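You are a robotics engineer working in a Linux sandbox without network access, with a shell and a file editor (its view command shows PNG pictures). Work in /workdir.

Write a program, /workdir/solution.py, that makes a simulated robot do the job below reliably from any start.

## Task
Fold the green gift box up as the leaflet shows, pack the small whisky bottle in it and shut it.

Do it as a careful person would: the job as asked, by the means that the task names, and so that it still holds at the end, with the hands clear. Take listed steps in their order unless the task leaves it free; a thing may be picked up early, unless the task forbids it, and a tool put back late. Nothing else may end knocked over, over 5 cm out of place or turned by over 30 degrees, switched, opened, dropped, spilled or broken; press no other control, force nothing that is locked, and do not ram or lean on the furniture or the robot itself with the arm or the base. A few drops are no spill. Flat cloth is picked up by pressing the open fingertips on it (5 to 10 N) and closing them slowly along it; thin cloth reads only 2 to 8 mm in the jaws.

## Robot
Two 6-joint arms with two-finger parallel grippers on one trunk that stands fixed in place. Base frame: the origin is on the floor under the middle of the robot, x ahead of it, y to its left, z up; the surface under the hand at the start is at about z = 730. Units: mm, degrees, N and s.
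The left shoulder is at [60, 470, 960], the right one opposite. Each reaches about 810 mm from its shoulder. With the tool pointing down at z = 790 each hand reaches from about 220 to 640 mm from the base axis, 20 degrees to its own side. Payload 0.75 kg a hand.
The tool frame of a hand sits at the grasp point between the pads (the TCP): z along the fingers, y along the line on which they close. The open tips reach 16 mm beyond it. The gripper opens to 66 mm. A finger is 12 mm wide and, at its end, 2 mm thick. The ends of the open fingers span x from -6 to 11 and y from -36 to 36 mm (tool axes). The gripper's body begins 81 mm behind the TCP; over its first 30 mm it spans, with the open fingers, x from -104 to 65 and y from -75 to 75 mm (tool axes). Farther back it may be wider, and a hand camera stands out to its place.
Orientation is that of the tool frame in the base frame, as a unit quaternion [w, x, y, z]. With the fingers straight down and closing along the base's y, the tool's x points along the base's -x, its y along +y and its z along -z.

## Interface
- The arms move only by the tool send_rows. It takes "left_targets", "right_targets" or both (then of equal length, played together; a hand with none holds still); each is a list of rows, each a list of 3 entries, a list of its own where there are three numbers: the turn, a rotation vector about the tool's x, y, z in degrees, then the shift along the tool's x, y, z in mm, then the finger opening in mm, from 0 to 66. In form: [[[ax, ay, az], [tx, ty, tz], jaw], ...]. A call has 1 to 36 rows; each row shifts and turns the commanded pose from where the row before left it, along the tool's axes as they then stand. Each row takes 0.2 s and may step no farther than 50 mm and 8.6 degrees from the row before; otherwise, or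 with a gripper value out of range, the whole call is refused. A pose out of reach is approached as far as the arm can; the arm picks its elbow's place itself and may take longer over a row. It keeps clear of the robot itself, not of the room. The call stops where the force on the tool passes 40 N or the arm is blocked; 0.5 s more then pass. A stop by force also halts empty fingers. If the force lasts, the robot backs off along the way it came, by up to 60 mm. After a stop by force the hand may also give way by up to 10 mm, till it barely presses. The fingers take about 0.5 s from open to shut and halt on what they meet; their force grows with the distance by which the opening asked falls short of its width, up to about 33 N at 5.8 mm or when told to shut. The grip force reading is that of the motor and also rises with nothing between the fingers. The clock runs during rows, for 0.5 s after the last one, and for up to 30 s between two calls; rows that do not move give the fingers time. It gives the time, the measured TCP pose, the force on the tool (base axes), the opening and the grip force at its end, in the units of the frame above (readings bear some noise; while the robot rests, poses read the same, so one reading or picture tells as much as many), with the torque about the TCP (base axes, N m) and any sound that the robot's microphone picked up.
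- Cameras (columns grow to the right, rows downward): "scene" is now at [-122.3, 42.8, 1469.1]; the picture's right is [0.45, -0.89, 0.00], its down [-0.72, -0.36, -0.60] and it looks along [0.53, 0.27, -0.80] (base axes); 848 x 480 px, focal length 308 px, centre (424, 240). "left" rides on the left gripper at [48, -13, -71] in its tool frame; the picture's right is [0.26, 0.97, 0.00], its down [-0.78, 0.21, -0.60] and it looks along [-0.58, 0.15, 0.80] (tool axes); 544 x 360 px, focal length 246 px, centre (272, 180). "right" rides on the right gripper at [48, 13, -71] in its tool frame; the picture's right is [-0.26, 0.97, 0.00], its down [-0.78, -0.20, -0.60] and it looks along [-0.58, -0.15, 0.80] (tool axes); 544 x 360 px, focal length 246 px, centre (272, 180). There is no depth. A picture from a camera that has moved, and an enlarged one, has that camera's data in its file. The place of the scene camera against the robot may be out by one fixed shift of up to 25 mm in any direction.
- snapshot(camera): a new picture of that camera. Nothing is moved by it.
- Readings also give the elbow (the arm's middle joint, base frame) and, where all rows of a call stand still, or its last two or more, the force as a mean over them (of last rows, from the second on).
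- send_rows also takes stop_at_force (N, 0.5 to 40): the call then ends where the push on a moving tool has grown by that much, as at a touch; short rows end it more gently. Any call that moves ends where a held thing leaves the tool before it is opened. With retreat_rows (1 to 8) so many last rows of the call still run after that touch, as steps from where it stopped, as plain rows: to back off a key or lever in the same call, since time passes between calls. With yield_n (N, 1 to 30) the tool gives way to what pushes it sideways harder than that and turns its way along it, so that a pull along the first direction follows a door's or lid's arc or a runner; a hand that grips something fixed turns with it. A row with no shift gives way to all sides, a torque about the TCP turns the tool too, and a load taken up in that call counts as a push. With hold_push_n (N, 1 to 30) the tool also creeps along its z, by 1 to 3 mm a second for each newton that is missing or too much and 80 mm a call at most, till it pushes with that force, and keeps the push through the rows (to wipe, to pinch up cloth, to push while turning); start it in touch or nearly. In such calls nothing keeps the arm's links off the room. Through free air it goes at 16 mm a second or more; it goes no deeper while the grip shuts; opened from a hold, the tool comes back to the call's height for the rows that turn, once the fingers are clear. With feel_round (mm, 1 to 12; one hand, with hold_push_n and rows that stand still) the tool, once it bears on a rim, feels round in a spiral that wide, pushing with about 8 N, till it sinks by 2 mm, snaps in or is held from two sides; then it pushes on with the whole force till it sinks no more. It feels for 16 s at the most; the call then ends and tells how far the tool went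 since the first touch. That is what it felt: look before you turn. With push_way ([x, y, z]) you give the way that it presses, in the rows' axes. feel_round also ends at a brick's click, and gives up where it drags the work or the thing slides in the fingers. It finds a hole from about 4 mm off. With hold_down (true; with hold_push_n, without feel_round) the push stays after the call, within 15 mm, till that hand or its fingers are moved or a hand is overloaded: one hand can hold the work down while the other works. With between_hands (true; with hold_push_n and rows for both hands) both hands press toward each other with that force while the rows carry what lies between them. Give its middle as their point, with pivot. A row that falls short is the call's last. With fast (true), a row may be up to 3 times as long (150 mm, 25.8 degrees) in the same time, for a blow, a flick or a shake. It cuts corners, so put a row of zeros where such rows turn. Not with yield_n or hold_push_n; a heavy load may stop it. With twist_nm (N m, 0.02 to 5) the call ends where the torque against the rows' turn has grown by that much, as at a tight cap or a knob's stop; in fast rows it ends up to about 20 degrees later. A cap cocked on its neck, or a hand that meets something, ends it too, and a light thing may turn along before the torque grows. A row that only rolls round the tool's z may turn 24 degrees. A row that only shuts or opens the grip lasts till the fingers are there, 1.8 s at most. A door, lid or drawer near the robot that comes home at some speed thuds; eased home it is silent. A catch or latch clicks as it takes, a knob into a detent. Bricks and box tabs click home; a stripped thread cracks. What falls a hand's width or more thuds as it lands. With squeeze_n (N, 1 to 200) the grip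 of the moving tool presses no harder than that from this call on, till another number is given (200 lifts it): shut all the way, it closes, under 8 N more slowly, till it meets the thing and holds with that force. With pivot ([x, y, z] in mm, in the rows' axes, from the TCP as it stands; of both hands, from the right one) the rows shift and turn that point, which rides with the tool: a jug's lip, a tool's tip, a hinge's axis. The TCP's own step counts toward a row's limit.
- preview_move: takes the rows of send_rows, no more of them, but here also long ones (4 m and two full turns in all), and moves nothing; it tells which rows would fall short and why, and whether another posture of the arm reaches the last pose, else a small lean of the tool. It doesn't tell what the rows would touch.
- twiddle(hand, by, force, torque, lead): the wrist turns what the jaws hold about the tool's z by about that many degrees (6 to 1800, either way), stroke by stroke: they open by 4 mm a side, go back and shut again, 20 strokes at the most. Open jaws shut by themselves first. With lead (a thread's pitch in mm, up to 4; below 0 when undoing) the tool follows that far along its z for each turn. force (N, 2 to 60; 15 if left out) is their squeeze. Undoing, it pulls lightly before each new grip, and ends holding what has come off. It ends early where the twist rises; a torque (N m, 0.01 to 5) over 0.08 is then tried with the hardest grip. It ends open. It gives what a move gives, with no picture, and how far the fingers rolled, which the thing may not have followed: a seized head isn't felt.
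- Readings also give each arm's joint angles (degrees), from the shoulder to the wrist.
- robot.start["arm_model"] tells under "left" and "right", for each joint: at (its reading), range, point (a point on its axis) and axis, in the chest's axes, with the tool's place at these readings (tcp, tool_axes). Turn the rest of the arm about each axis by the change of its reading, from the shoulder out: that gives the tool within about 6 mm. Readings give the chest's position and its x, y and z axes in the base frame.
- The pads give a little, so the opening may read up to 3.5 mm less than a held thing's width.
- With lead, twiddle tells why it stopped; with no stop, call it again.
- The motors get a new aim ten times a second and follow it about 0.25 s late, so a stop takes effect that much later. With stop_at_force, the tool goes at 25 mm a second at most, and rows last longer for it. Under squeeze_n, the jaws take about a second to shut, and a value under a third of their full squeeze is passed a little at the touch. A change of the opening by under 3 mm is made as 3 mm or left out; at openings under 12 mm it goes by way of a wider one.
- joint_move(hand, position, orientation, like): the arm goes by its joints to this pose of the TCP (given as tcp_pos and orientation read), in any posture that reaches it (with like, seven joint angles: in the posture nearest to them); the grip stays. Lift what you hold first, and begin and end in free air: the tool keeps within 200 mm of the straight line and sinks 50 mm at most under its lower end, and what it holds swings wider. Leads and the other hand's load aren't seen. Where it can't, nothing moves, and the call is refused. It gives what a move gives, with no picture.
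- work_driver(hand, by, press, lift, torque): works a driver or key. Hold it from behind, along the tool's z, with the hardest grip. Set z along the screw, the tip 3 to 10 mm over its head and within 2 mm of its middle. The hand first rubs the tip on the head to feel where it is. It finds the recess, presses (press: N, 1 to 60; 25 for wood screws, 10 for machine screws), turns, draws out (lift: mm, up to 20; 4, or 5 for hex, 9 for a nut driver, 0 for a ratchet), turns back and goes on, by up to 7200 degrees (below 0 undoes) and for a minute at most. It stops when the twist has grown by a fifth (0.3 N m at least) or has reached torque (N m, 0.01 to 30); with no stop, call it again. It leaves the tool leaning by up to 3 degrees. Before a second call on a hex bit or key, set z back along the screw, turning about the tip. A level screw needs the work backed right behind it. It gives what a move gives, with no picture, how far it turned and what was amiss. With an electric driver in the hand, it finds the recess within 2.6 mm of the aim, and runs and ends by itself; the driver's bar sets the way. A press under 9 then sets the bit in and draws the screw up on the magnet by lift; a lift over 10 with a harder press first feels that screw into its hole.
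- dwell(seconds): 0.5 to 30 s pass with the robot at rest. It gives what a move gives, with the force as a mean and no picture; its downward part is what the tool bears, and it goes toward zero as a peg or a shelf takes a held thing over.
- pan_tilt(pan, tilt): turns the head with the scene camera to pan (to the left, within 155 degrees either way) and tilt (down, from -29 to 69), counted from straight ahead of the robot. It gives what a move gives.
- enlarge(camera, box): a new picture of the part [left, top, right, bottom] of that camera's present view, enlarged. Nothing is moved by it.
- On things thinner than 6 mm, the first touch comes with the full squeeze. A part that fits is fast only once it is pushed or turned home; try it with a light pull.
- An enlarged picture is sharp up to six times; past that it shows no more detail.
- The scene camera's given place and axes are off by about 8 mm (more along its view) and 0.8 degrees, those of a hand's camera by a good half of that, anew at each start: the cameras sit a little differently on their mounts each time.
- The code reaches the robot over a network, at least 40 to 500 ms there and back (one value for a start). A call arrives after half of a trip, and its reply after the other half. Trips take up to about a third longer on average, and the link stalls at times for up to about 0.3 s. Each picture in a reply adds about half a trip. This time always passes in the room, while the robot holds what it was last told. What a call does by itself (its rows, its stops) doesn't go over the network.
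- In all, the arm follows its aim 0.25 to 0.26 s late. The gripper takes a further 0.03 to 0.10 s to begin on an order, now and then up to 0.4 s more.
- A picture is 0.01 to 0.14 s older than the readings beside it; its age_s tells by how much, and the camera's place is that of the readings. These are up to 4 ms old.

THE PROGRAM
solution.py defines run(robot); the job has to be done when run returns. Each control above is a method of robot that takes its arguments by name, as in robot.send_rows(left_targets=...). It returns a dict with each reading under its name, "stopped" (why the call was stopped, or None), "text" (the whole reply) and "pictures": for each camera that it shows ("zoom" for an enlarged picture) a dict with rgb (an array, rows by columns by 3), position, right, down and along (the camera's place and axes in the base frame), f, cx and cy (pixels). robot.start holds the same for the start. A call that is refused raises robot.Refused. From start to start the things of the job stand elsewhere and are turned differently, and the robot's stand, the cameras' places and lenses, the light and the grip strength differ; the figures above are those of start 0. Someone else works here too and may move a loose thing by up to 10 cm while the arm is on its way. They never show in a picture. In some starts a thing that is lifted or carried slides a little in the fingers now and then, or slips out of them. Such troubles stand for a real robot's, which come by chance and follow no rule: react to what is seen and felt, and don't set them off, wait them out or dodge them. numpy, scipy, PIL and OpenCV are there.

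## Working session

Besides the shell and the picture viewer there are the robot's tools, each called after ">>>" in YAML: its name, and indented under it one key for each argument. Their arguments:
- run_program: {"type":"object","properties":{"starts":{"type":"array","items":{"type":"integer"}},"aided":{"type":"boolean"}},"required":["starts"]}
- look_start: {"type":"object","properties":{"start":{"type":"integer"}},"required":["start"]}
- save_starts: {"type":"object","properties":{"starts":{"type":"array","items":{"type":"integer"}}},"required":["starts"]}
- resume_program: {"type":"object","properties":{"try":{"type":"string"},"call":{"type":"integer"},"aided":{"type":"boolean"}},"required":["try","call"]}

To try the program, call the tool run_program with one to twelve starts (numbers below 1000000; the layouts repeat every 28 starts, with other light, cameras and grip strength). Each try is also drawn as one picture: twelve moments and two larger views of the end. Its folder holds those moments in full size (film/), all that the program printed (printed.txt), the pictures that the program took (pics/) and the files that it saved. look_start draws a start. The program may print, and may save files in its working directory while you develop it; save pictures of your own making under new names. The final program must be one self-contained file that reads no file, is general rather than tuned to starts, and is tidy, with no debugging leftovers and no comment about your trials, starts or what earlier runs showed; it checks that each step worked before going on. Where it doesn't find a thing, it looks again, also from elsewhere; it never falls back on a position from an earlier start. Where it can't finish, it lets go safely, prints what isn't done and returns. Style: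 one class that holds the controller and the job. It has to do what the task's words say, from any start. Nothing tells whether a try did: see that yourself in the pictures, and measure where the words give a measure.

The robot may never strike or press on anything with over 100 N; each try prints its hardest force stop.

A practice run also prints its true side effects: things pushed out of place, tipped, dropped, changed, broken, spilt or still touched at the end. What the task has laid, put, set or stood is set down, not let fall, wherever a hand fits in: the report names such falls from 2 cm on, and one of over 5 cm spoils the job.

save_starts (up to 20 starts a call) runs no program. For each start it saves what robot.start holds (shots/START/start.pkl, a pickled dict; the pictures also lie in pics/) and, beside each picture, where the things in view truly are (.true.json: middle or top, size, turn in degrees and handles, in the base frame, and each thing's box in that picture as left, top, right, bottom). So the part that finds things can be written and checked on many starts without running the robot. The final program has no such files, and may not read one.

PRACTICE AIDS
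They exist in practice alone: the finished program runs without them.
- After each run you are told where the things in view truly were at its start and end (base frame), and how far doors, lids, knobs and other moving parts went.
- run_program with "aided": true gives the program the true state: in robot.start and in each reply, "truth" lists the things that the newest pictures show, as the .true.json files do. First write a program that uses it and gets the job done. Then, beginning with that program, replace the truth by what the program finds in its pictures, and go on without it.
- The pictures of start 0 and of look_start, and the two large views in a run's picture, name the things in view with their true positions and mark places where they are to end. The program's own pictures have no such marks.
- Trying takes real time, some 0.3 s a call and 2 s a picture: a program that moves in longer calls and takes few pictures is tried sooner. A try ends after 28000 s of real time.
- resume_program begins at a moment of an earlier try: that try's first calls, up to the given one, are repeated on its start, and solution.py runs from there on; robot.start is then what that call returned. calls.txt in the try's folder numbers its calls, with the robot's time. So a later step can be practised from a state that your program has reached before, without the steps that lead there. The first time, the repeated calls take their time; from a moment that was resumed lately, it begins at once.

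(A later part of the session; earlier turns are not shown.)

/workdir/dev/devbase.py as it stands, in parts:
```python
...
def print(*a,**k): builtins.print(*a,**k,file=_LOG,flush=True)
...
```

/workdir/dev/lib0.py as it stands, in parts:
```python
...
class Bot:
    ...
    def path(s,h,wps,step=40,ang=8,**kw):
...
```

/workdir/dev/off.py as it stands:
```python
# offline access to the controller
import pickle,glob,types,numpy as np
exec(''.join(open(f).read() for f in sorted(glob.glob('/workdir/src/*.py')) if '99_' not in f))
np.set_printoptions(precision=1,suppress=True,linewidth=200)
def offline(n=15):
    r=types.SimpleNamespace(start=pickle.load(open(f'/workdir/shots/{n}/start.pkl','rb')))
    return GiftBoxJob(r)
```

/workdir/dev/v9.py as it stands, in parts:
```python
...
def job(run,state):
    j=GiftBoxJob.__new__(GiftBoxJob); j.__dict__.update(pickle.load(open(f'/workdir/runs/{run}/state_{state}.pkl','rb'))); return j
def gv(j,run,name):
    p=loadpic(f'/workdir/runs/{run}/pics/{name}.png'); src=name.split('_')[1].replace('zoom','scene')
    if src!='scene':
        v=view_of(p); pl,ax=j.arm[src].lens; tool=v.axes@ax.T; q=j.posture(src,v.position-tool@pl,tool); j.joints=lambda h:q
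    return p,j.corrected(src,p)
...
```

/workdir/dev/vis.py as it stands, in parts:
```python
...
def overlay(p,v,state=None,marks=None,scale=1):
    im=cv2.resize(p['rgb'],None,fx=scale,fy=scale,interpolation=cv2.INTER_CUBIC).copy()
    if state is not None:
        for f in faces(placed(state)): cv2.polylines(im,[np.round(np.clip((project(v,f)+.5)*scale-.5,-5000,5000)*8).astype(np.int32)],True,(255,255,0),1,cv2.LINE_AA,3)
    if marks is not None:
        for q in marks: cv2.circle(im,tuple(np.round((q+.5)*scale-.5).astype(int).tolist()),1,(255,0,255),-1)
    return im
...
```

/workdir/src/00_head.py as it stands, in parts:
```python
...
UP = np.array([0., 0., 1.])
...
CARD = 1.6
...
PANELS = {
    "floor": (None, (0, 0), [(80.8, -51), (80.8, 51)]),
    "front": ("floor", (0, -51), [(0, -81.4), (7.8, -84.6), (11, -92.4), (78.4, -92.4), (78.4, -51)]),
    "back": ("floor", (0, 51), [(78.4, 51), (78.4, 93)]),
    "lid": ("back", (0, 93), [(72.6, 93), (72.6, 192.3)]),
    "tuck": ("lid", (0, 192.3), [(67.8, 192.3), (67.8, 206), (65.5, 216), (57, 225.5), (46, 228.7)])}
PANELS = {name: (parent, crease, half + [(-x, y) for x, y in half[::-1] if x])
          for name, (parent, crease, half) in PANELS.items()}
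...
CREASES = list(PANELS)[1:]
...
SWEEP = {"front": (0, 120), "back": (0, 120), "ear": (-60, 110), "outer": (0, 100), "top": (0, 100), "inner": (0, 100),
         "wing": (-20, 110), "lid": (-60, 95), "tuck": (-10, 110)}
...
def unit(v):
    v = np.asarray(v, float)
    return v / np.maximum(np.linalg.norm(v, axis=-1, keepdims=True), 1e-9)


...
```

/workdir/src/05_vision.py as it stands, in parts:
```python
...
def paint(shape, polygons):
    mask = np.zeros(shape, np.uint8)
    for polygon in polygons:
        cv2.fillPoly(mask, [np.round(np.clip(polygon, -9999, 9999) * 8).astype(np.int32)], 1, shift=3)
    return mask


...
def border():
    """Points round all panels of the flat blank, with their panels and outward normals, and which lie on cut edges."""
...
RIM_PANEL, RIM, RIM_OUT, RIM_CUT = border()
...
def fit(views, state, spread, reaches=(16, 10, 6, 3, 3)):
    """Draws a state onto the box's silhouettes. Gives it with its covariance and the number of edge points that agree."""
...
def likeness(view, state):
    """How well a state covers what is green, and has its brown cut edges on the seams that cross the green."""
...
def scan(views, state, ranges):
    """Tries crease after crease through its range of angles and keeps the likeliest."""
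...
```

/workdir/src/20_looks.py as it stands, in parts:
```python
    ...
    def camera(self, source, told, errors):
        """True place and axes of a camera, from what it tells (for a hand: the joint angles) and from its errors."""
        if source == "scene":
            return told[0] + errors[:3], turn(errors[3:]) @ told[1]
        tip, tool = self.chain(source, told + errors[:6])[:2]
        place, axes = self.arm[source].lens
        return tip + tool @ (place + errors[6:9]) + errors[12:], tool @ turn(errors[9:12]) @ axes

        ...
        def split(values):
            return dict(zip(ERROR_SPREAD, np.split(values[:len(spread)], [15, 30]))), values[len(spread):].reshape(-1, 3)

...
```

```bash
cd /workdir && grep -v " at \[" runs/051_start4/log.txt | tail -130 | cut -c1-260
```

```text
#4 box [346.9 -81.  -71.6] err [17.2 23.4  0.1] |  (2 looks)
#28 box [347.1 -81.1 -71.5] err [17.3 23.4  0.2] |  
cal [ 326.5 -105.2  -71.4] [11] rms max 0.8 [-0.6, 0.2, -0.7, 2.6, 1.7, -2.2] [0.8, 0.1, 0.1, -1.4, 0.0, -4.0]
#36 bottle [403.2 122.7 796.  -19.3   0. ] true (407.0, 124.0, 796.0, -108.0, 0) (7 calls)
#36 == laying the bottle by 0
#53 bottle [403.3 149.6 745.  246.1  90. ] true (408.0, 151.0, 744.0, -24.0, 90) 
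#66 bottle [547.5 199.2 745.  270.2  90. ] true (551.0, 200.0, 744.0, 0.0, 90) 
#68 box [ 326.4 -105.2  -71.3] err [-3.3 -0.7  0.4] |  
#68 == placing the blank 0
#80 box [357.6 -45.9 -72.5] err [-3.4 -0.7  0.3] |  
#80 == placing the blank 1
#95 box [360.6 -32.4 -87.2] err [-3.8 -0.9  0.3] |  
#97 box [360.6 -32.4 -87.2] err [-4.5 -1.1  0.7] |  
#121 box [360.7 -32.4 -87.2] err [-4.5 -1.1  0.7] |  
cal [361.8 -32.3 -87.2] [11, 11] rms max 1.2 [-0.7, 0.1, -0.6, 2.6, 1.7, -2.2] [0.7, -0.1, 0.2, -1.4, 0.0, -4.1]
#122 == front 0
#129 box [361.8 -32.7 -87.3] err [-2.5 -0.9  0.2] |  
#133 box [366.9 -32.  -84.1] err [-2.6 -0.9  0.3] front:0/0 |  
#138 box [370.5 -31.6 -82. ] err [-2.7 -0.7  0.4] front:2/2 |  
#142 box [374.7 -31.1 -79.8] err [-2.4 -0.7  0.3] front:24/24 |  
#154 box [376.9 -33.8 -78.8] err [-2.3 -0.6  0.3] front:90/nan lfe:-35/nan rfe:-36/-35 |  
#154 == back 0
#183 box [378.6 -28.7 -77.3] err [-1.9 -0.9  0.2] back:43/nan lid:-1/nan front:90/nan |  
#183 == back 0
#189 box [378.9 -29.6 -77.4] err [-2.1 -0.7  0.3] |  
#209 box [380.2 -31.1 -77.8] err [-1.6 -1.  -0.1] back:89/nan lid:1/nan front:90/nan lbe:-18/-18 rbe:-15/-18 |  
#209 == sliding the box 0
#219 box [390.2 -27.4 -89.7] err [-1.8 -1.1  0.3] |  
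#219 == right front ear and right back ear 0
#225 box [389.9 -27.6 -89.8] err [-1.7 -0.7  0.5] |  
#233 box [391.4 -27.5 -89.3] err [-1.7 -0.8  0.3] |  
#248 box [391.9 -28.8 -89.6] err [-0.3 -0.5 -0.9] rfe:85/83 rbe:88/87 front:87/nan back:86/nan |  
#248 == left front ear and left back ear 0
#254 box [391.8 -28.8 -89.4] err [-2.2 -0.6  0.2] |  
#264 box [392.5 -29.  -89.5] err [-2.  -0.6  0.2] |  
#278 box [393.2 -28.4 -89.5] err [-2.8 -0.5  0.5] lfe:85/nan lbe:90/nan front:87/nan back:83/nan |  
#278 == the right side wall 0
  !! 293 heard: click
#302 box [393.9 -29.  -90. ] err [-1.1 -0.2  0. ] ro:87/89 rt:27/88 ri:87/91 |  
#302 == the left side wall 0
  !! 316 heard: click
#325 box [400.4 -32.6 -90.5] err [-0.6 -0.1 -0.5] lo:89/nan lt:31/nan li:90/nan |  
#325 == sliding the box 0
#337 box [389.9  10.2 -89.9] err [-2.1 -0.9  0.1] |  
#340 box [390.4  10.5 -90.3] err [-1.6 -0.7 -0.3] lid:-2/nan |  
#340 == right wing 0
#347 box [393.3  10.7 -90.7] err [-1.7 -0.8  0.1] |  
#360 box [386.8   6.1 -91.4] err [-1.2 -0.8  0.1] rw:17/14 lid:1/nan |  
#360 == right wing 1
#368 box [387.5   7.2 -91.4] err [-1.9 -1.3  0.5] |  
#381 box [390.1   5.8 -91.6] err [-1.4 -0.7  0.2] rw:29/29 lid:0/nan |  
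#381 == right wing 2
#387 box [392.4   6.  -92. ] err [-1.7 -0.8  0.4] |  
#401 box [394.7   5.9 -92. ] err [-1.3 -0.6  0.1] rw:93/88 lid:1/nan |  
#401 == left wing 0
#411 box [395.8   2.8 -91. ] err [-1.7 -0.7  0.3] |  
#428 box [398.    6.1 -91.9] err [-1.6 -0.9 -0.1] lw:82/81 lid:-1/nan |  
#428 == lid and tuck 0
#437 box [398.1   6.  -91.9] err [-1.6 -0.4 -0.1] |  
#453 box [396.9   7.6 -92. ] err [-1.1 -0.4  0.1] lid:-30/nan tuck:52/nan |  
#453 == packing the bottle 0
#457 bottle [547.9 198.7 745.  270.2  90. ] true (551.0, 200.0, 744.0, 0.0, 90) 
#462 box [396.7   7.6 -91.9] err [-1.5 -0.3  0.3] |  
#469 box [396.5   6.9 -91.8] err [-1.5 -0.3  0.4] |  
#469 == lid 0
#474 box [391.9   5.6 -94.4] err [-2.3 -1.3  0.1] |  
#497 box [390.5  12.7 -93. ] err [-2.  -1.8  0. ] lid:49/nan tuck:13/17 | tuck=17 
#497 == lid 1
#506 box [390.   13.  -92.8] err [-2.5 -1.7  0.2] |  
lid: the right hand cannot reach [354.  15. 827.]
#519 box [381.7  16.9 -87.9] err [-1.8 -1.   0.3] lid:49/nan tuck:108/23 |  
#519 == lid 2
#525 box [381.   17.  -87.8] err [-2.5 -0.9  0.2] |  
#543 box [358.4  20.4 -87.7] err [-1.6 -1.7 -0.6] lid:92/55 tuck:88/17 | lid=55 tuck=17 
END OK 543 t 1144.2 {'ri': 91, 'rt': 88, 'rfe': 89, 'ro': 89, 'rbe': 89, 'front': 89, 'rw': 88, 'back': 92, 'li': 84, 'lt': 95, 'lo': 89, 'lbe': 89, 'lid': 55, 'lfe': 89, 'lw': 87, 'tuck': 17}
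```

```bash
cd /workdir && awk '/== right wing 0/,0' runs/051_start4/log.txt | cut -c1-200
```

```text
#340 == right wing 0
#345 set_jaw pinch  l at [ 28.3  52.8 128.3] miss [ 0.3 -0.5 -0.4] E [-0.3 -0.1  0.3] w 0.7
#346 go fold_wing  l at [ 28.3  49.1 128.1] miss [ 0.3 -1.9 -0.7] E [  0.4   0.6 -12. ] w 0.9
#347 box [393.3  10.7 -90.7] err [-1.7 -0.8  0.1] |  
#349 fold_flap fold_wing rw=31 r at [ 74.2  61.8 100.7] miss [15.6 16.3 -0.1] E [-7.8  0.2 -2.8] w 29.9
#350 fold_flap fold_wing rw=28 r at [ 66.5  55.5 100.5] miss [ 7.9  8.2 -0.3] E [-3.8  0.  -1.3] w 9.0
#351 fold_flap fold_wing rw=22 r at [96.3 46.8 97.7] miss [ 1.7  1.3 -3.1] E [ 0.6 -0.9  1.7] w 29.0
#354 go fold_wing rw=14 l at [ 30.8  42.6 130.8] miss [ 2.9 -5.7  2. ] E [ 1.3  2.1 -2.8] w 0.7
#355 set_jaw release  l at [ 31.   43.2 130.4] miss [ 3.1 -5.2  1.6] E [ 0.7  1.6 -1.3] w 25.7
#360 box [386.8   6.1 -91.4] err [-1.2 -0.8  0.1] rw:17/14 lid:1/nan |  
#360 == right wing 1
#366 set_jaw pinch  l at [ 28.6  49.5 128.3] miss [ 0.6  0.1 -0.5] E [-0.8 -0.5  0.7] w 0.7
#367 go fold_wing  l at [ 27.3  49.6 128.1] miss [-0.7 -1.4 -0.7] E [  1.1   0.9 -12.4] w 0.7
#368 box [387.5   7.2 -91.4] err [-1.9 -1.3  0.5] |  
#370 fold_flap fold_wing rw=37 r at [74.8 64.3 98.9] miss [16.2 18.8 -1.9] E [-6.6 -1.3 -1.3] w 29.3
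#371 fold_flap fold_wing rw=33 r at [ 66.4  57.2 100.7] miss [ 7.8  8.9 -0.1] E [-3.6 -0.3 -1.2] w 7.7
#372 fold_flap fold_wing  r at [95.  46.8 97.4] miss [ 0.4  1.3 -3.4] E [ 2.3 -1.8  2.8] w 28.6
#375 go fold_wing rw=29 l at [ 28.4  51.5 129.7] miss [-0.6  1.2  0.9] E [ 0.4  0.  -1.6] w 0.7
#376 set_jaw release  l at [ 29.3  51.8 130.3] miss [0.3 1.5 1.5] E [-0.2 -0.4 -0.4] w 25.7
#381 box [390.1   5.8 -91.6] err [-1.4 -0.7  0.2] rw:29/29 lid:0/nan |  
#381 == right wing 2
#385 set_jaw pinch  l at [ 28.6  50.4 129.3] miss [ 0.6 -0.5  0.5] E [-0.1  0.1 -0.2] w 0.7
#386 go fold_wing  l at [ 27.7  51.2 128.9] miss [-0.3  0.2  0.1] E [  0.2   0.1 -12.1] w 0.7
#387 box [392.4   6.  -92. ] err [-1.7 -0.8  0.4] |  
#390 fold_flap fold_wing rw=129 r at [ 58.5  45.7 100.9] miss [-0.1  0.2  0.1] E [ 0.2 -0.1  0.1] w 29.7
#391 fold_flap fold_wing rw=166 r at [ 57.2  47.8 100.6] miss [-1.4 -1.5 -0.2] E [ 0.9 -0.1  0.5] w 5.6
#392 fold_flap fold_wing rw=88 r at [94.2 45.5 98. ] miss [-0.4  0.  -2.8] E [ 2.1 -1.3  2.3] w 28.4
#395 go fold_wing lid=2 l at [ 27.1  51.4 128.9] miss [-0.7  2.5  0.1] E [-0.6 -0.9 -0.6] w 0.7
#396 set_jaw release  l at [ 28.4  51.5 128.9] miss [0.6 2.6 0.1] E [-1.8 -1.6  1.1] w 25.7
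#401 box [394.7   5.9 -92. ] err [-1.3 -0.6  0.1] rw:93/88 lid:1/nan |  
#401 == left wing 0
#409 set_jaw pinch  r at [-28.4  49.1 127.1] miss [-0.4 -1.  -1.7] E [ 0.8 -0.3  1.1] w 0.7
#410 go fold_wing  r at [-25.6  49.5 125.9] miss [ 2.4 -1.5 -2.9] E [ -1.7   1.1 -11.8] w 0.7
#411 box [395.8   2.8 -91. ] err [-1.7 -0.7  0.3] |  
#417 fold_flap fold_wing lw=120 l at [-60.8  45.  101.1] miss [-2.2 -0.5  0.3] E [ 2.7  1.7 -1.5] w 30.2
#418 fold_flap fold_wing lw=154 l at [-59.1  47.5 100.9] miss [-0.5  0.2  0.1] E [ 0.4  0.2 -0.2] w 8.3
#419 fold_flap fold_wing lw=81 l at [-94.1  45.9  99.8] miss [ 0.5  0.4 -1. ] E [-1.2 -0.9  1.1] w 29.3
#422 go fold_wing lid=-0 r at [-29.   50.9 127.6] miss [ 1.1  0.5 -1.2] E [-0.2 -0.  -0.6] w 0.7
#423 set_jaw release  r at [-30.1  50.8 128.9] miss [0.1 0.4 0.1] E [ 0.1 -0.1  0. ] w 25.7
#428 box [398.    6.1 -91.9] err [-1.6 -0.9 -0.1] lw:82/81 lid:-1/nan |  
#428 == lid and tuck 0
#436 set_jaw pinch  l at [-78.1  -7.7  27.1] miss [0.3 0.3 1.1] E [ 0.2  0.2 -0.8] w 5.6
#437 box [398.1   6.  -91.9] err [-1.6 -0.4 -0.1] |  
#442 set_jaw pinch  r at [ 28.1  52.5 167.7] miss [ 0.1 -0.3 -0.1] E [-0.2  0.2 -0. ] w 0.7
#443 fold_tuck lid=-68 tuck=104 r at [ 28.7 128.   98.7] miss [ 0.7 -1.2  1.2] E [-1.7 -0.5 -4.2] w 0.7
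#444 fold_tuck lid=-35 tuck=59 r at [ 29.2  95.7 146.5] miss [ 1.2  1.4 -3.1] E [ 1.  -1.4  2.1] w 0.7
#445 set_jaw release tuck=53 r at [ 27.8  93.  145.3] miss [-0.2 -1.4 -4.3] E [ 1.  -0.8  2.4] w 25.7
#448 set_jaw release  l at [-79.   -7.3  26.8] miss [-0.5  0.8  0.8] E [ 0.3  0.1 -0.6] w 26.5
#453 box [396.9   7.6 -92. ] err [-1.1 -0.4  0.1] lid:-30/nan tuck:52/nan |  
#453 == packing the bottle 0
#455 find_bottle find_bottle  l at [-238.6  139.1  195.2] miss [ 0.5 -1.   0.2] E [ 0.1  0.5 -0.2] w 66.1
#457 bottle [547.9 198.7 745.  270.2  90. ] true (551.0, 200.0, 744.0, 0.0, 90) 
#459 go move_bottle  l at [-209.9  144.     5.2] miss [0.3 0.3 0.2] E [-0.1 -0.2  0. ] w 66.1
#460 set_jaw grasp  l at [-209.4  145.7    5.1] miss [0.9 2.  0.1] E [-0.7 -1.4  0.8] w 56.7
#461 move_bottle pack_bottle  l at [-16.3  -3.2  59.4] miss [-2.3 -1.2 -1.6] E [1.1 0.8 0.4] w 56.7
#462 box [396.7   7.6 -91.9] err [-1.5 -0.3  0.3] |  
#464 set_down pack_bottle  l at [-13.1  -3.1   5.5] miss [-2.6 -1.1 -0.1] E [ 1.6  1.1 -1. ] w 56.7
#465 set_jaw set_down  l at [-10.8  -1.5   6.1] miss [-0.3  0.5  0.5] E [ 0.2  0.  -0.4] w 66.1
#466 go set_down  l at [-11.7  -2.6  60.9] miss [-1.2 -0.6 -5.7] E [-0.7 -0.6  4.1] w 66.1
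#469 box [396.5   6.9 -91.8] err [-1.5 -0.3  0.4] |  
#469 == lid 0
#473 shut_lid back=92 li=82 lt=98 lid=40 r at [  0.5 -35.7 101.9] miss [ 0.5 10.1  6.9] E [ 0.4 -1.8 -4. ] w 56.2
#474 box [391.9   5.6 -94.4] err [-2.3 -1.3  0.1] |  
#480 go press lw=85 lid=46 l at [-10.9  59.5   1.4] miss [-4.9  0.5 -3.6] E [ 1.2  0.5 -7.3] w 0.0
#481 go press  l at [-11.   59.4   1.4] miss [-5.   0.4 -3.6] E [  0.1   0.1 -10. ] w 0.0
#482 shut_lid lw=87 lid=66 tuck=78 r at [ -8.4 -46.1  62.2] miss [ -8.4 -10.1   9. ] E [ -1.3   7.1 -11.1] w 42.8
#483 go bear lid=70 tuck=72 r at [ -8.5 -49.   56.3] miss [ -8.5 -13.    3.1] E [  0.2   6.4 -10.4] w 44.3
#484 go bear lid=74 tuck=66 r at [ -7.9 -51.4  51. ] miss [ -7.9 -15.4  -2.2] E [ 1.3  5.9 -9.4] w 45.5
#485 go bear  r at [ -7.4 -51.6  50.5] miss [ -7.4 -15.6  -2.7] E [ 1.1  6.  -7.7] w 45.5
#486 go bear  r at [ -7.4 -51.1  51. ] miss [ -7.4 -15.1  -2.2] E [ 1.   5.9 -6. ] w 45.4
#487 go bear  r at [ -7.4 -50.7  51.7] miss [ -7.4 -14.7  -1.6] E [ 0.9  6.  -4.9] w 45.2
#488 shut_lid lid=88 tuck=-3 r at [ -2.8 -69.   43.5] miss [ -2.8 -15.3   1.9] E [ -2.3   3.7 -10.7] w 38.7
#497 box [390.5  12.7 -93. ] err [-2.  -1.8  0. ] lid:49/nan tuck:13/17 | tuck=17 
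#497 == lid 1
#505 shut_lid lid=62 tuck=23 r at [  0.4 -46.2  90.6] miss [ 0.4 -0.4 -4.4] E [ 0.8 -0.4  3.2] w 55.4
#506 box [390.   13.  -92.8] err [-2.5 -1.7  0.2] |  
#509 go press  l at [-11.2  58.8   1.3] miss [-5.2 -0.2 -3.7] E [ 1.6  0.9 -7.5] w 0.0
#510 go press  l at [-11.1  58.8   1.3] miss [-5.1 -0.2 -3.8] E [-0.1 -0.  -9.9] w 0.0
lid: the right hand cannot reach [354.  15. 827.]
#519 box [381.7  16.9 -87.9] err [-1.8 -1.   0.3] lid:49/nan tuck:108/23 |  
#519 == lid 2
#524 shut_lid  r at [  0.2 -45.   91.8] miss [ 0.2  0.7 -3.2] E [ 0.9 -0.7  2.5] w 55.4
#525 box [381.   17.  -87.8] err [-2.5 -0.9  0.2] |  
#531 go press  l at [-10.2  58.9   1.4] miss [-4.2 -0.1 -3.6] E [ 1.2  0.5 -7.1] w 0.0
#532 go press  l at [-10.3  58.9   1.4] miss [-4.3 -0.1 -3.6] E [  0.   0. -10.] w 0.0
#533 shut_lid lid=88 tuck=16 r at [  7.8 -23.6  53.5] miss [ 7.8 12.4  0.2] E [-0.4 -0.1 -3.2] w 26.1
#534 shut_lid tuck=2 r at [  3.2 -52.9  43.6] miss [3.2 0.8 2. ] E [ -2.2   0.9 -10. ] w 38.3
#543 box [358.4  20.4 -87.7] err [-1.6 -1.7 -0.6] lid:92/55 tuck:88/17 | lid=55 tuck=17 
END OK 543 t 1144.2 {'ri': 91, 'rt': 88, 'rfe': 89, 'ro': 89, 'rbe': 89, 'front': 89, 'rw': 88, 'back': 92, 'li': 84, 'lt': 95, 'lo': 89, 'lbe': 89, 'lid': 55, 'lfe': 89, 'lw': 87, 'tuck': 17}
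```

```bash
cd /workdir && awk '/== right wing 0/,0' runs/051_start26/log.txt | cut -c1-200
```

```text
#358 == right wing 0
#365 set_jaw pinch  l at [ 27.5  52.2 128. ] miss [-0.5  0.3 -0.8] E [-0.1 -0.1  0.4] w 0.8
#366 go fold_wing  l at [ 27.2  48.8 128. ] miss [-0.8 -2.2 -0.8] E [  1.5   1.3 -12.6] w 0.8
#367 box [391.9  11.2 -90.1] err [ 2.8 -2.4 -0.1] |  
#369 fold_flap fold_wing rw=33 r at [ 75.1  63.1 100. ] miss [16.5 17.6 -0.8] E [-7.4 -0.4 -2.2] w 29.7
#370 fold_flap fold_wing  r at [ 66.1  55.6 101. ] miss [7.5 8.3 0.2] E [-3.3 -0.2 -1.2] w 8.4
#371 fold_flap fold_wing rw=27 r at [95.3 45.8 98.2] miss [ 0.7  0.3 -2.6] E [ 0.9 -0.8  1.6] w 28.6
#374 go fold_wing  l at [ 29.3  42.6 130.2] miss [ 1.3 -6.3  1.4] E [ 2.8  3.  -3.4] w 0.8
#375 set_jaw release  l at [ 29.7  43.2 130.5] miss [ 1.8 -5.8  1.7] E [ 2.2  2.6 -2.2] w 25.8
#380 box [386.5   7.7 -90.8] err [ 4.  -2.1 -0.4] rw:26/26 lid:-2/nan |  
#380 == right wing 1
#384 set_jaw pinch  l at [ 28.7  53.4 129.8] miss [0.7 0.1 1. ] E [-0.2 -0.1 -0.3] w 0.8
#385 go fold_wing  l at [ 28.8  48.9 129.4] miss [ 0.8 -2.1  0.6] E [  0.6   0.8 -12.7] w 0.8
#386 box [389.7   6.9 -90.9] err [ 3.  -2.3 -0.3] |  
#389 fold_flap fold_wing rw=129 r at [59.5 44.4 99.9] miss [ 0.9 -1.1 -0.9] E [-1.2  0.8 -0.3] w 30.5
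#390 fold_flap fold_wing rw=163 r at [57.8 45.  99.7] miss [-0.8 -3.3 -1.1] E [-0.5  1.  -0. ] w 6.7
#391 fold_flap fold_wing rw=86 r at [94.2 45.1 98.5] miss [-0.4 -0.4 -2.3] E [ 1.4 -0.8  1.7] w 28.6
#394 go fold_wing  l at [ 29.1  45.  130.6] miss [ 1.9 -2.9  1.8] E [ 0.7  1.1 -2.2] w 0.8
#395 set_jaw release  l at [ 29.6  44.1 131. ] miss [ 2.4 -3.8  2.2] E [ 0.9  1.4 -1.6] w 25.8
#400 box [387.6   5.2 -91.4] err [ 4.1 -2.3 -0.4] rw:86/86 lid:-1/nan |  
#400 == left wing 0
#407 set_jaw pinch  r at [-27.6  50.9 128.1] miss [ 0.4 -1.4 -0.7] E [-0.7  0.6 -0.1] w 0.8
#408 go fold_wing lid=2 r at [-26.9  49.6 128. ] miss [ 1.1 -1.4 -0.8] E [ -1.3   1.  -12.4] w 0.8
#409 box [389.9   4.7 -91.4] err [ 2.9 -2.1 -0.2] |  
#413 fold_flap fold_wing lw=57 l at [-75.9  61.7  99.4] miss [-17.3  16.2  -1.4] E [ 7.6 -0.1 -2.1] w 30.2
#414 fold_flap fold_wing lw=33 l at [-66.3  56.   99.6] miss [-7.7  8.7 -1.2] E [ 2.2 -1.2  0. ] w 8.7
#415 fold_flap fold_wing  l at [-93.5  45.8  97.3] miss [ 1.1  0.3 -3.5] E [-2.9 -2.   3.2] w 28.6
#418 go fold_wing  r at [-28.5  44.9 128.6] miss [-0.1 -3.9 -0.2] E [-1.8  1.7 -2.1] w 0.8
#419 set_jaw release  r at [-29.4  45.  129.3] miss [-1.  -3.8  0.5] E [-1.3  1.5 -1. ] w 25.8
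#424 box [387.7   7.6 -91.1] err [ 3.7 -1.9 -0.4] lw:34/33 lid:-0/nan |  
#424 == left wing 1
#428 set_jaw pinch  r at [-28.8  51.5 129.7] miss [-0.8 -0.2  0.9] E [ 0.2 -0.  -0.3] w 0.8
#429 go fold_wing  r at [-28.4  48.7 129.5] miss [-0.4 -2.3  0.7] E [ -1.2   1.1 -13. ] w 0.8
#430 box [389.2   8.3 -91. ] err [ 3.2 -2.1  0.2] |  
#432 fold_flap fold_wing lw=129 l at [-59.8  44.9  99.7] miss [-1.2 -0.6 -1.1] E [ 1.   0.6 -0.1] w 29.7
#433 fold_flap fold_wing lw=165 l at [-57.   46.9  99.9] miss [ 1.6 -1.4 -0.9] E [-1.2 -0.4  0.9] w 7.0
#434 fold_flap fold_wing lw=86 l at [-93.6  45.4  98.6] miss [ 1.  -0.1 -2.2] E [-2.  -1.3  2. ] w 28.8
#437 go fold_wing  r at [-28.5  46.5 130.2] miss [-1.2 -3.1  1.4] E [-1.2  1.3 -2.3] w 0.8
#438 set_jaw release  r at [-29.2  46.6 129.6] miss [-2.  -3.   0.8] E [-0.1  0.7 -0.5] w 25.8
#443 box [388.2   9.3 -90.8] err [ 3.7 -2.2 -0.4] lw:87/86 lid:-1/nan |  
#443 == lid and tuck 0
#449 set_jaw pinch  l at [-78.1  -7.4  25.6] miss [ 0.3  0.6 -0.4] E [-0.7 -0.9  0.9] w 5.3
#450 box [387.5   8.  -90.7] err [ 3.3 -2.4 -0. ] |  
#453 set_jaw pinch lid=-3 r at [ 27.7  53.2 166.3] miss [-0.3 -0.3 -1.4] E [ 0.6 -0.3  1. ] w 0.8
#454 fold_tuck lid=-68 tuck=105 r at [ 28.5 128.   95.9] miss [ 0.5 -1.2 -1.6] E [-0.4 -2.  -2.1] w 0.8
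#455 fold_tuck lid=-36 tuck=60 r at [ 29.8  96.2 143.5] miss [ 1.8  1.8 -6.1] E [ 1.9 -2.5  4.1] w 0.8
#456 set_jaw release tuck=53 r at [ 27.9  94.  143.6] miss [-0.1 -0.3 -6. ] E [ 2.  -2.   3.9] w 25.8
#459 set_jaw release  l at [-79.4  -6.3  25.8] miss [ 0.3  0.9 -0.2] E [-0.8 -1.1  1. ] w 26.3
#464 box [385.8   7.2 -91.6] err [ 3.6 -2.3 -0.2] lid:-32/nan tuck:53/nan |  
#464 == packing the bottle 0
#466 find_bottle find_bottle  l at [-246.3  159.2  195.8] miss [0.6 0.1 0.8] E [-0.1 -0.  -0.5] w 66.1
#468 bottle [553.7 203.5 745.  269.6  90. ] true (551.0, 206.0, 744.0, -180.0, 90) 
#471 go move_bottle  l at [-215.7  159.3    3.2] miss [-0.8 -2.9 -1.8] E [0.5 1.3 0.4] w 66.1
#472 set_jaw grasp  l at [-213.5  163.2    6.8] miss [1.4 1.  1.8] E [-0.3 -0.2 -1. ] w 56.6
#473 move_bottle pack_bottle  l at [-15.3  -2.9  58.9] miss [-1.3 -0.9 -2.1] E [0.3 0.2 1.2] w 56.6
#474 box [384.6   6.9 -91.1] err [ 2.5 -2.4  0.1] |  
#476 set_down pack_bottle  l at [-16.9  -2.3   3.4] miss [-1.7 -0.4 -2.2] E [0.2 0.  1.4] w 56.6
#477 set_jaw set_down  l at [-16.5  -2.2   3.3] miss [-1.3 -0.3 -2.3] E [-0.  -0.1  1.6] w 65.2
#478 go set_down  l at [-16.8  -2.   61. ] miss [-1.6 -0.1 -5.6] E [-0.7 -0.7  4.2] w 66.1
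#481 box [384.    7.3 -90.7] err [ 3.  -2.2  0. ] |  
#481 == lid 0
#485 shut_lid back=92 lid=49 r at [  0.2 -42.6  95.3] miss [0.2 3.2 0.3] E [ 0.6 -0.8  0.2] w 56.0
#486 box [383.1   6.2 -90.9] err [ 2.5 -3.4  0.1] |  
#488 go press  l at [-10.5  60.3   2.2] miss [-4.5  1.3 -2.8] E [ 1.2  0.2 -7.5] w 0.0
#489 go press  l at [-10.5  60.3   2.2] miss [-4.5  1.3 -2.9] E [  0.   0. -10.] w 0.0
#490 shut_lid lw=88 lid=76 rw=88 tuck=126 r at [  3.6 -29.   49.7] miss [ 3.6  7.  -3.6] E [ 1.6 -0.2 -0.5] w 26.9
#491 go bear  r at [  3.7 -28.4  50.2] miss [ 3.7  7.6 -3. ] E [ 1.5 -0.2  1.7] w 26.6
#492 go bear  r at [  3.7 -28.5  50.8] miss [ 3.7  7.5 -2.5] E [1.3 0.  3.3] w 26.6
#493 go bear  r at [  3.7 -28.5  51.7] miss [ 3.7  7.5 -1.5] E [0.9 0.4 4.2] w 26.6
#494 shut_lid lid=90 tuck=89 r at [ -0.  -52.   41.2] miss [-0.   1.7 -0.4] E [ 0.6 -0.6 -0.4] w 38.1
#502 box [382.4  10.  -89. ] err [ 3.4 -2.2 -0.4] lid:92/90 tuck:87/nan |  
END OK 502 t 1056.4 {'rw': 88, 'tuck': 89, 'lid': 90, 'rbe': 89, 'back': 92, 'lw': 88, 'lbe': 89, 'ro': 89, 'rt': 87, 'ri': 92, 'lfe': 89, 'front': 89, 'li': 91, 'lt': 88, 'rfe': 89, 'lo': 89}
```

```bash
cd /workdir && ls runs/051_start4/pics | tail -30 | tr '\n' ' '; ls runs/051_start26/pics | tail -8 | tr '\n' ' '; cat dev/mont.py; cat dev/vis.py; python3 dev/mont.py 3 560 runs/051_start4/pics/594_zoom.png runs/051_start4/pics/595_left.png runs/051_start4/pics/596_right.png $(ls runs/051_start26/pics/*.png | tail -3)
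```

```text
521_zoom.json 521_zoom.png 524_zoom.json 524_zoom.png 546_zoom.json 546_zoom.png 547_left.json 547_left.png 548_right.json 548_right.png 550_zoom.json 550_zoom.png 557_zoom.json 557_zoom.png 569_zoom.json 569_zoom.png 570_left.json 570_left.png 571_right.json 571_right.png 573_zoom.json 573_zoom.png 577_zoom.json 577_zoom.png 594_zoom.json 594_zoom.png 595_left.json 595_left.png 596_right.json 596_right.png 536_zoom.json 536_zoom.png 551_zoom.json 551_zoom.png 552_left.json 552_left.png 553_right.json 553_right.png import sys
from PIL import Image, ImageDraw
def mont(files,out='/tmp/m.png',cols=2,w=848):
    ims=[Image.open(f).convert('RGB') for f in files]
    h=max(int(im.height*w/im.width) for im in ims)
    rows=(len(ims)+cols-1)//cols
    W=Image.new('RGB',(w*cols,h*rows))
    for i,im in enumerate(ims):
        im=im.resize((w,int(im.height*w/im.width)),Image.LANCZOS); ImageDraw.Draw(im).text((4,4),files[i].split('/')[-1],fill=(255,255,0))
        W.paste(im,((i%cols)*w,(i//cols)*h))
    W.save(out)
if __name__=='__main__':
    mont(sys.argv[3:],cols=int(sys.argv[1]),w=int(sys.argv[2]))
from PIL import Image
def loadpic(f):
    p=json.load(open(f.replace('.png','.json'))); p['rgb']=np.array(Image.open(f).convert('RGB')); return p
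def overlay(p,v,state=None,marks=None,scale=1):
    im=cv2.resize(p['rgb'],None,fx=scale,fy=scale,interpolation=cv2.INTER_CUBIC).copy()
    if state is not None:
        for f in faces(placed(state)): cv2.polylines(im,[np.round(np.clip((project(v,f)+.5)*scale-.5,-5000,5000)*8).astype(np.int32)],True,(255,255,0),1,cv2.LINE_AA,3)
    if marks is not None:
        for q in marks: cv2.circle(im,tuple(np.round((q+.5)*scale-.5).astype(int).tolist()),1,(255,0,255),-1)
    return im
def votes(v): return np.uint8(np.dstack([v.vote<0,v.vote>0,v.vote==0])*200)
def grid(ims,cols,w=560,out='/tmp/m.png'):
    ims=[cv2.resize(i,(w,int(i.shape[0]*w/i.shape[1])),interpolation=cv2.INTER_AREA) for i in ims]; h=max(i.shape[0] for i in ims)
    ims=[np.pad(i,((0,h-i.shape[0]),(0,0),(0,0))) for i in ims]
    while len(ims)%cols: ims.append(0*ims[0])
    Image.fromarray(np.vstack([np.hstack(ims[i:i+cols]) for i in range(0,len(ims),cols)])).save(out)
```

View /tmp/m.png

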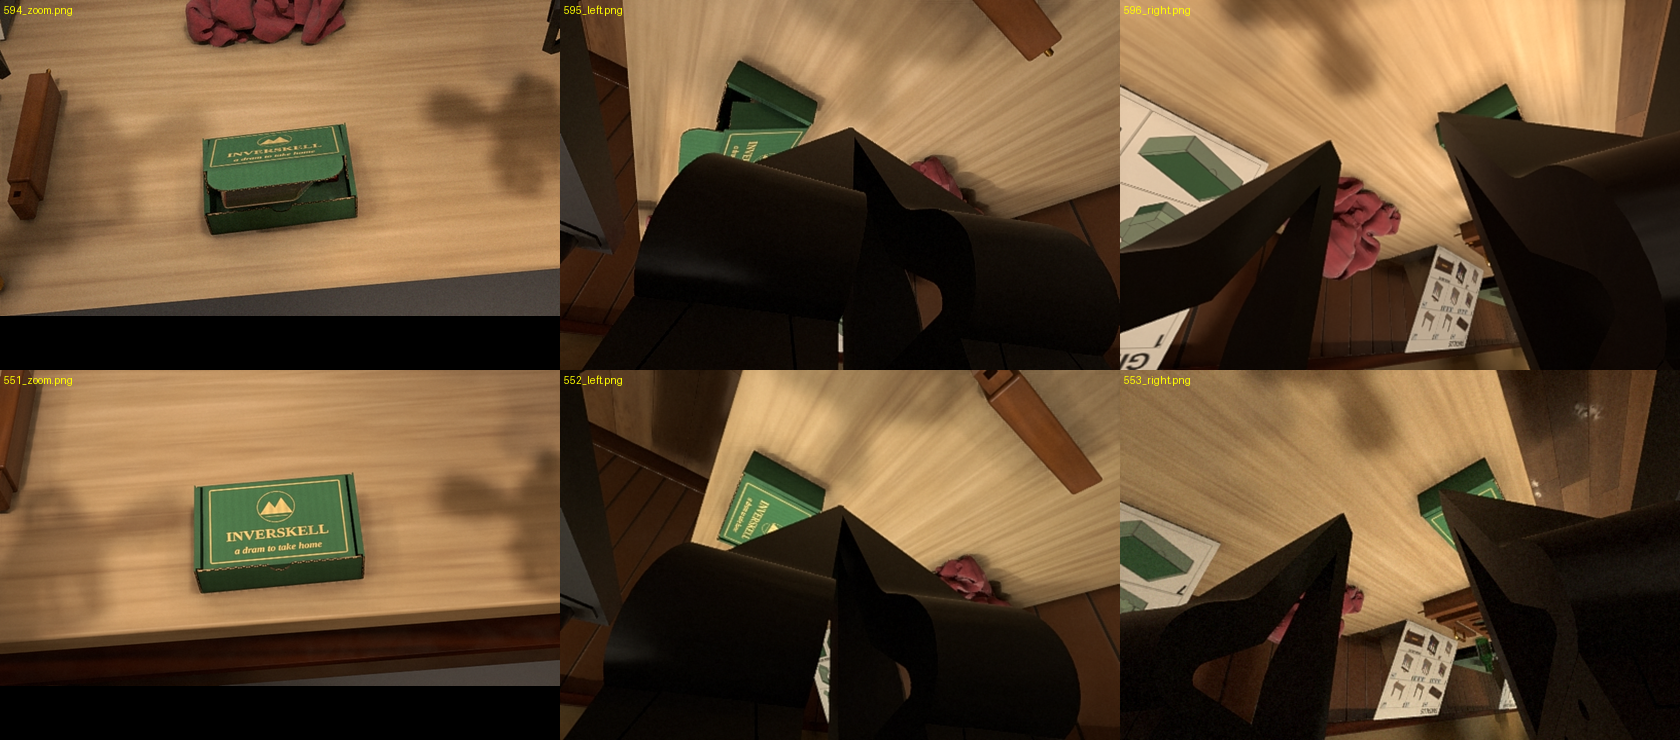

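```bash
cd /workdir && cp -r src bak/src_054 && python3 - <<'E'
import sys; sys.path.insert(0,'dev'); from sub import sub
sub('05','''RIM_PANEL, RIM, RIM_OUT, RIM_CUT = border()
''','''RIM_PANEL, RIM, RIM_OUT, RIM_CUT = border()
SHEETS = np.array([paint((512, 512), [np.array(outline) + 256]) for _, _, outline in PANELS.values()])


def hidden(view, places, points):
    """Which points have a panel between them and the camera."""
    eye, ends = (np.einsum("pji,pnj->pni", places[0], spots - places[1][:, None]) - CARD / 2 * UP
                 for spots in (view.position, points))
    part = ends[..., 2:] / (ends - eye + 1e-9)[..., 2:]
    x, y, _ = np.clip(ends + part * (eye - ends) + 256.5, 0, 511).astype(int).T
    return ((SHEETS[np.arange(len(SHEETS)), y, x] > 0) & (part[..., 0].T > .008) & (part[..., 0].T < 1)).any(axis=1)
''','''    shown = RIM_CUT & ((unit(view.position - points) * outward).sum(axis=1) > .1)
''','''    shown = RIM_CUT & ((unit(view.position - points) * outward).sum(axis=1) > .1) & ~hidden(view, places, points)
''','''    """Tries crease after crease through its range of angles and keeps the likeliest."""
    state = state.copy()
    for name, (low, high) in ranges.items():
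        index, angles = 6 + CREASES.index(name), np.arange(low, high + 1, 2.5)
        scores = [sum(likeness(view, np.r_[state[:index], angle, state[index + 1:]]) for view in views) for angle in angles]
        state[index] = angles[np.argmax(scores)]
    return state
''','''    """Tries creases through their ranges of angles, first with the one each hangs on and then alone; keeps the likeliest."""
    pairs = [(PANELS[name][0], name) for name in ranges if name in ("tuck", "inner") and PANELS[name][0] in ranges]
    for names in pairs + [(name,) for name in ranges] * 2:
        grid = list(product(*[np.arange(ranges[name][0], ranges[name][1] + 1, 4.5 * len(names) - 2) for name in names]))
        trials = np.tile(state, (len(grid), 1))
        trials[:, [6 + CREASES.index(name) for name in names]] = grid
        state = max(trials, key=lambda trial: sum(likeness(view, trial) for view in views))
    return state
''')
sub('00','import re\n','import re\nfrom itertools import product\n')
sub('20','state = scan(views, scan(views, state, ranges), ranges)','state = scan(views, state, ranges)')
E
ls runs/051_start4/pics/*left.png | xargs -n1 basename | tr '\n' ' '; echo; ls runs/051_start26/pics/*left.png | xargs -n1 basename | tr '\n' ' '; ls runs/051_start4/*.pkl runs/051_start26/*.pkl | xargs -n1 basename | tr '\n' ' '
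```

```text
000_left.png 007_left.png 009_left.png 014_left.png 017_left.png 020_left.png 044_left.png 048_left.png 069_left.png 084_left.png 122_left.png 125_left.png 128_left.png 131_left.png 133_left.png 185_left.png 216_left.png 244_left.png 286_left.png 319_left.png 344_left.png 369_left.png 384_left.png 405_left.png 427_left.png 448_left.png 476_left.png 502_left.png 507_left.png 547_left.png 570_left.png 595_left.png 
000_left.png 007_left.png 009_left.png 013_left.png 016_left.png 019_left.png 043_left.png 062_left.png 076_left.png 149_left.png 152_left.png 155_left.png 158_left.png 160_left.png 206_left.png 236_left.png 265_left.png 308_left.png 339_left.png 362_left.png 388_left.png 402_left.png 425_left.png 446_left.png 471_left.png 491_left.png 513_left.png 518_left.png 552_left.png joints.pkl state_104.pkl state_147.pkl state_174.pkl state_202.pkl state_229.pkl state_240.pkl state_269.pkl state_298.pkl state_320.pkl state_33.pkl state_344.pkl state_358.pkl state_380.pkl state_400.pkl state_424.pkl state_443.pkl state_464.pkl state_481.pkl state_62.pkl state_72.pkl state_89.pkl state_end.pkl joints.pkl state_122.pkl state_154.pkl state_183.pkl state_209.pkl state_219.pkl state_248.pkl state_278.pkl state_302.pkl state_325.pkl state_340.pkl state_36.pkl state_360.pkl state_381.pkl state_401.pkl state_428.pkl state_453.pkl state_469.pkl state_497.pkl state_519.pkl state_68.pkl state_80.pkl state_end.pkl 
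```

```bash
cd /workdir && cat > dev/v10.py <<'E'
__name__='x'; exec(open('/workdir/dev/v9.py').read())
def test(run,st,n,names,pre={},truth=''):
    j=job(run,st); j.crease.update(pre)
    pv=[gv(j,run,f'{n-1+k:03d}_{s}') for k,s in enumerate(('zoom','left','right'))]; vs=[v for _,v in pv]
    ranges={k:SWEEP[k.split()[-1]] for k in names}; t=time.time()
    spread=np.r_[12,12,6,0,0,0,[8. if k in ranges else 1. for k in CREASES]]
    near=fit(vs,j.state(),spread)[0]; s1=scan(vs,near,ranges)
    s2=fit(vs,s1,np.r_[spread[:6],np.sqrt(spread[6:])],(8,5,3,3))[0]
    print(run,n,{k:(round(s1[6+CREASES.index(k)]),round(s2[6+CREASES.index(k)])) for k in names},truth,round(time.time()-t,1))
    return [overlay(p,v,s2) for p,v in pv]
ims=[]
ims+=test('051_start4','end',595,['lid','tuck'],dict(lid=90,tuck=90),'55/17')
ims+=test('051_start4',519,570,['lid','tuck'],dict(lid=56,tuck=13),'49/23')
ims+=test('051_start4',497,547,['lid','tuck'],dict(lid=90,tuck=90),'49/17')
ims+=test('051_start26','end',552,['lid','tuck'],dict(lid=90,tuck=90),'90/89')
test('051_start4',453,502,['lid','tuck'],dict(lid=-33,tuck=57),'-30/53')
test('051_start4',302,344,['right outer','right top','right inner'],{'right top':90,'right inner':90},'89 88 91')
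test('051_start4',325,369,['left outer','left top','left inner'],{'left top':90,'left inner':90},'89 88 91')
test('051_start4',401,448,['right wing','lid'],{'right wing':87},'88')
test('051_start4',428,476,['left wing','lid'],{'left wing':87},'81')
test('051_start4',248,286,['right front ear','right back ear','front','back'],{},'83 87')
grid(ims,3,540)
E
python3 dev/v10.py
```

```text
051_start4 595 {'lid': (52, 51), 'tuck': (25, 24)} 55/17 6.6
051_start4 570 {'lid': (52, 50), 'tuck': (108, 108)} 49/23 6.8
051_start4 547 {'lid': (48, 49), 'tuck': (-10, -10)} 49/17 6.3
051_start26 552 {'lid': (90, 91), 'tuck': (90, 87)} 90/89 6.6
051_start4 502 {'lid': (-32, -31), 'tuck': (58, 54)} -30/53 6.5
051_start4 344 {'right outer': (90, 89), 'right top': (70, 70), 'right inner': (38, 38)} 89 88 91 2.5
051_start4 369 {'left outer': (90, 89), 'left top': (90, 90), 'left inner': (88, 88)} 89 88 91 2.7
051_start4 448 {'right wing': (92, 93), 'lid': (2, 1)} 88 2.2
051_start4 476 {'left wing': (85, 82), 'lid': (0, -1)} 81 2.3
051_start4 286 {'right front ear': (85, 85), 'right back ear': (88, 89), 'front': (85, 87), 'back': (88, 86)} 83 87 4.8
```

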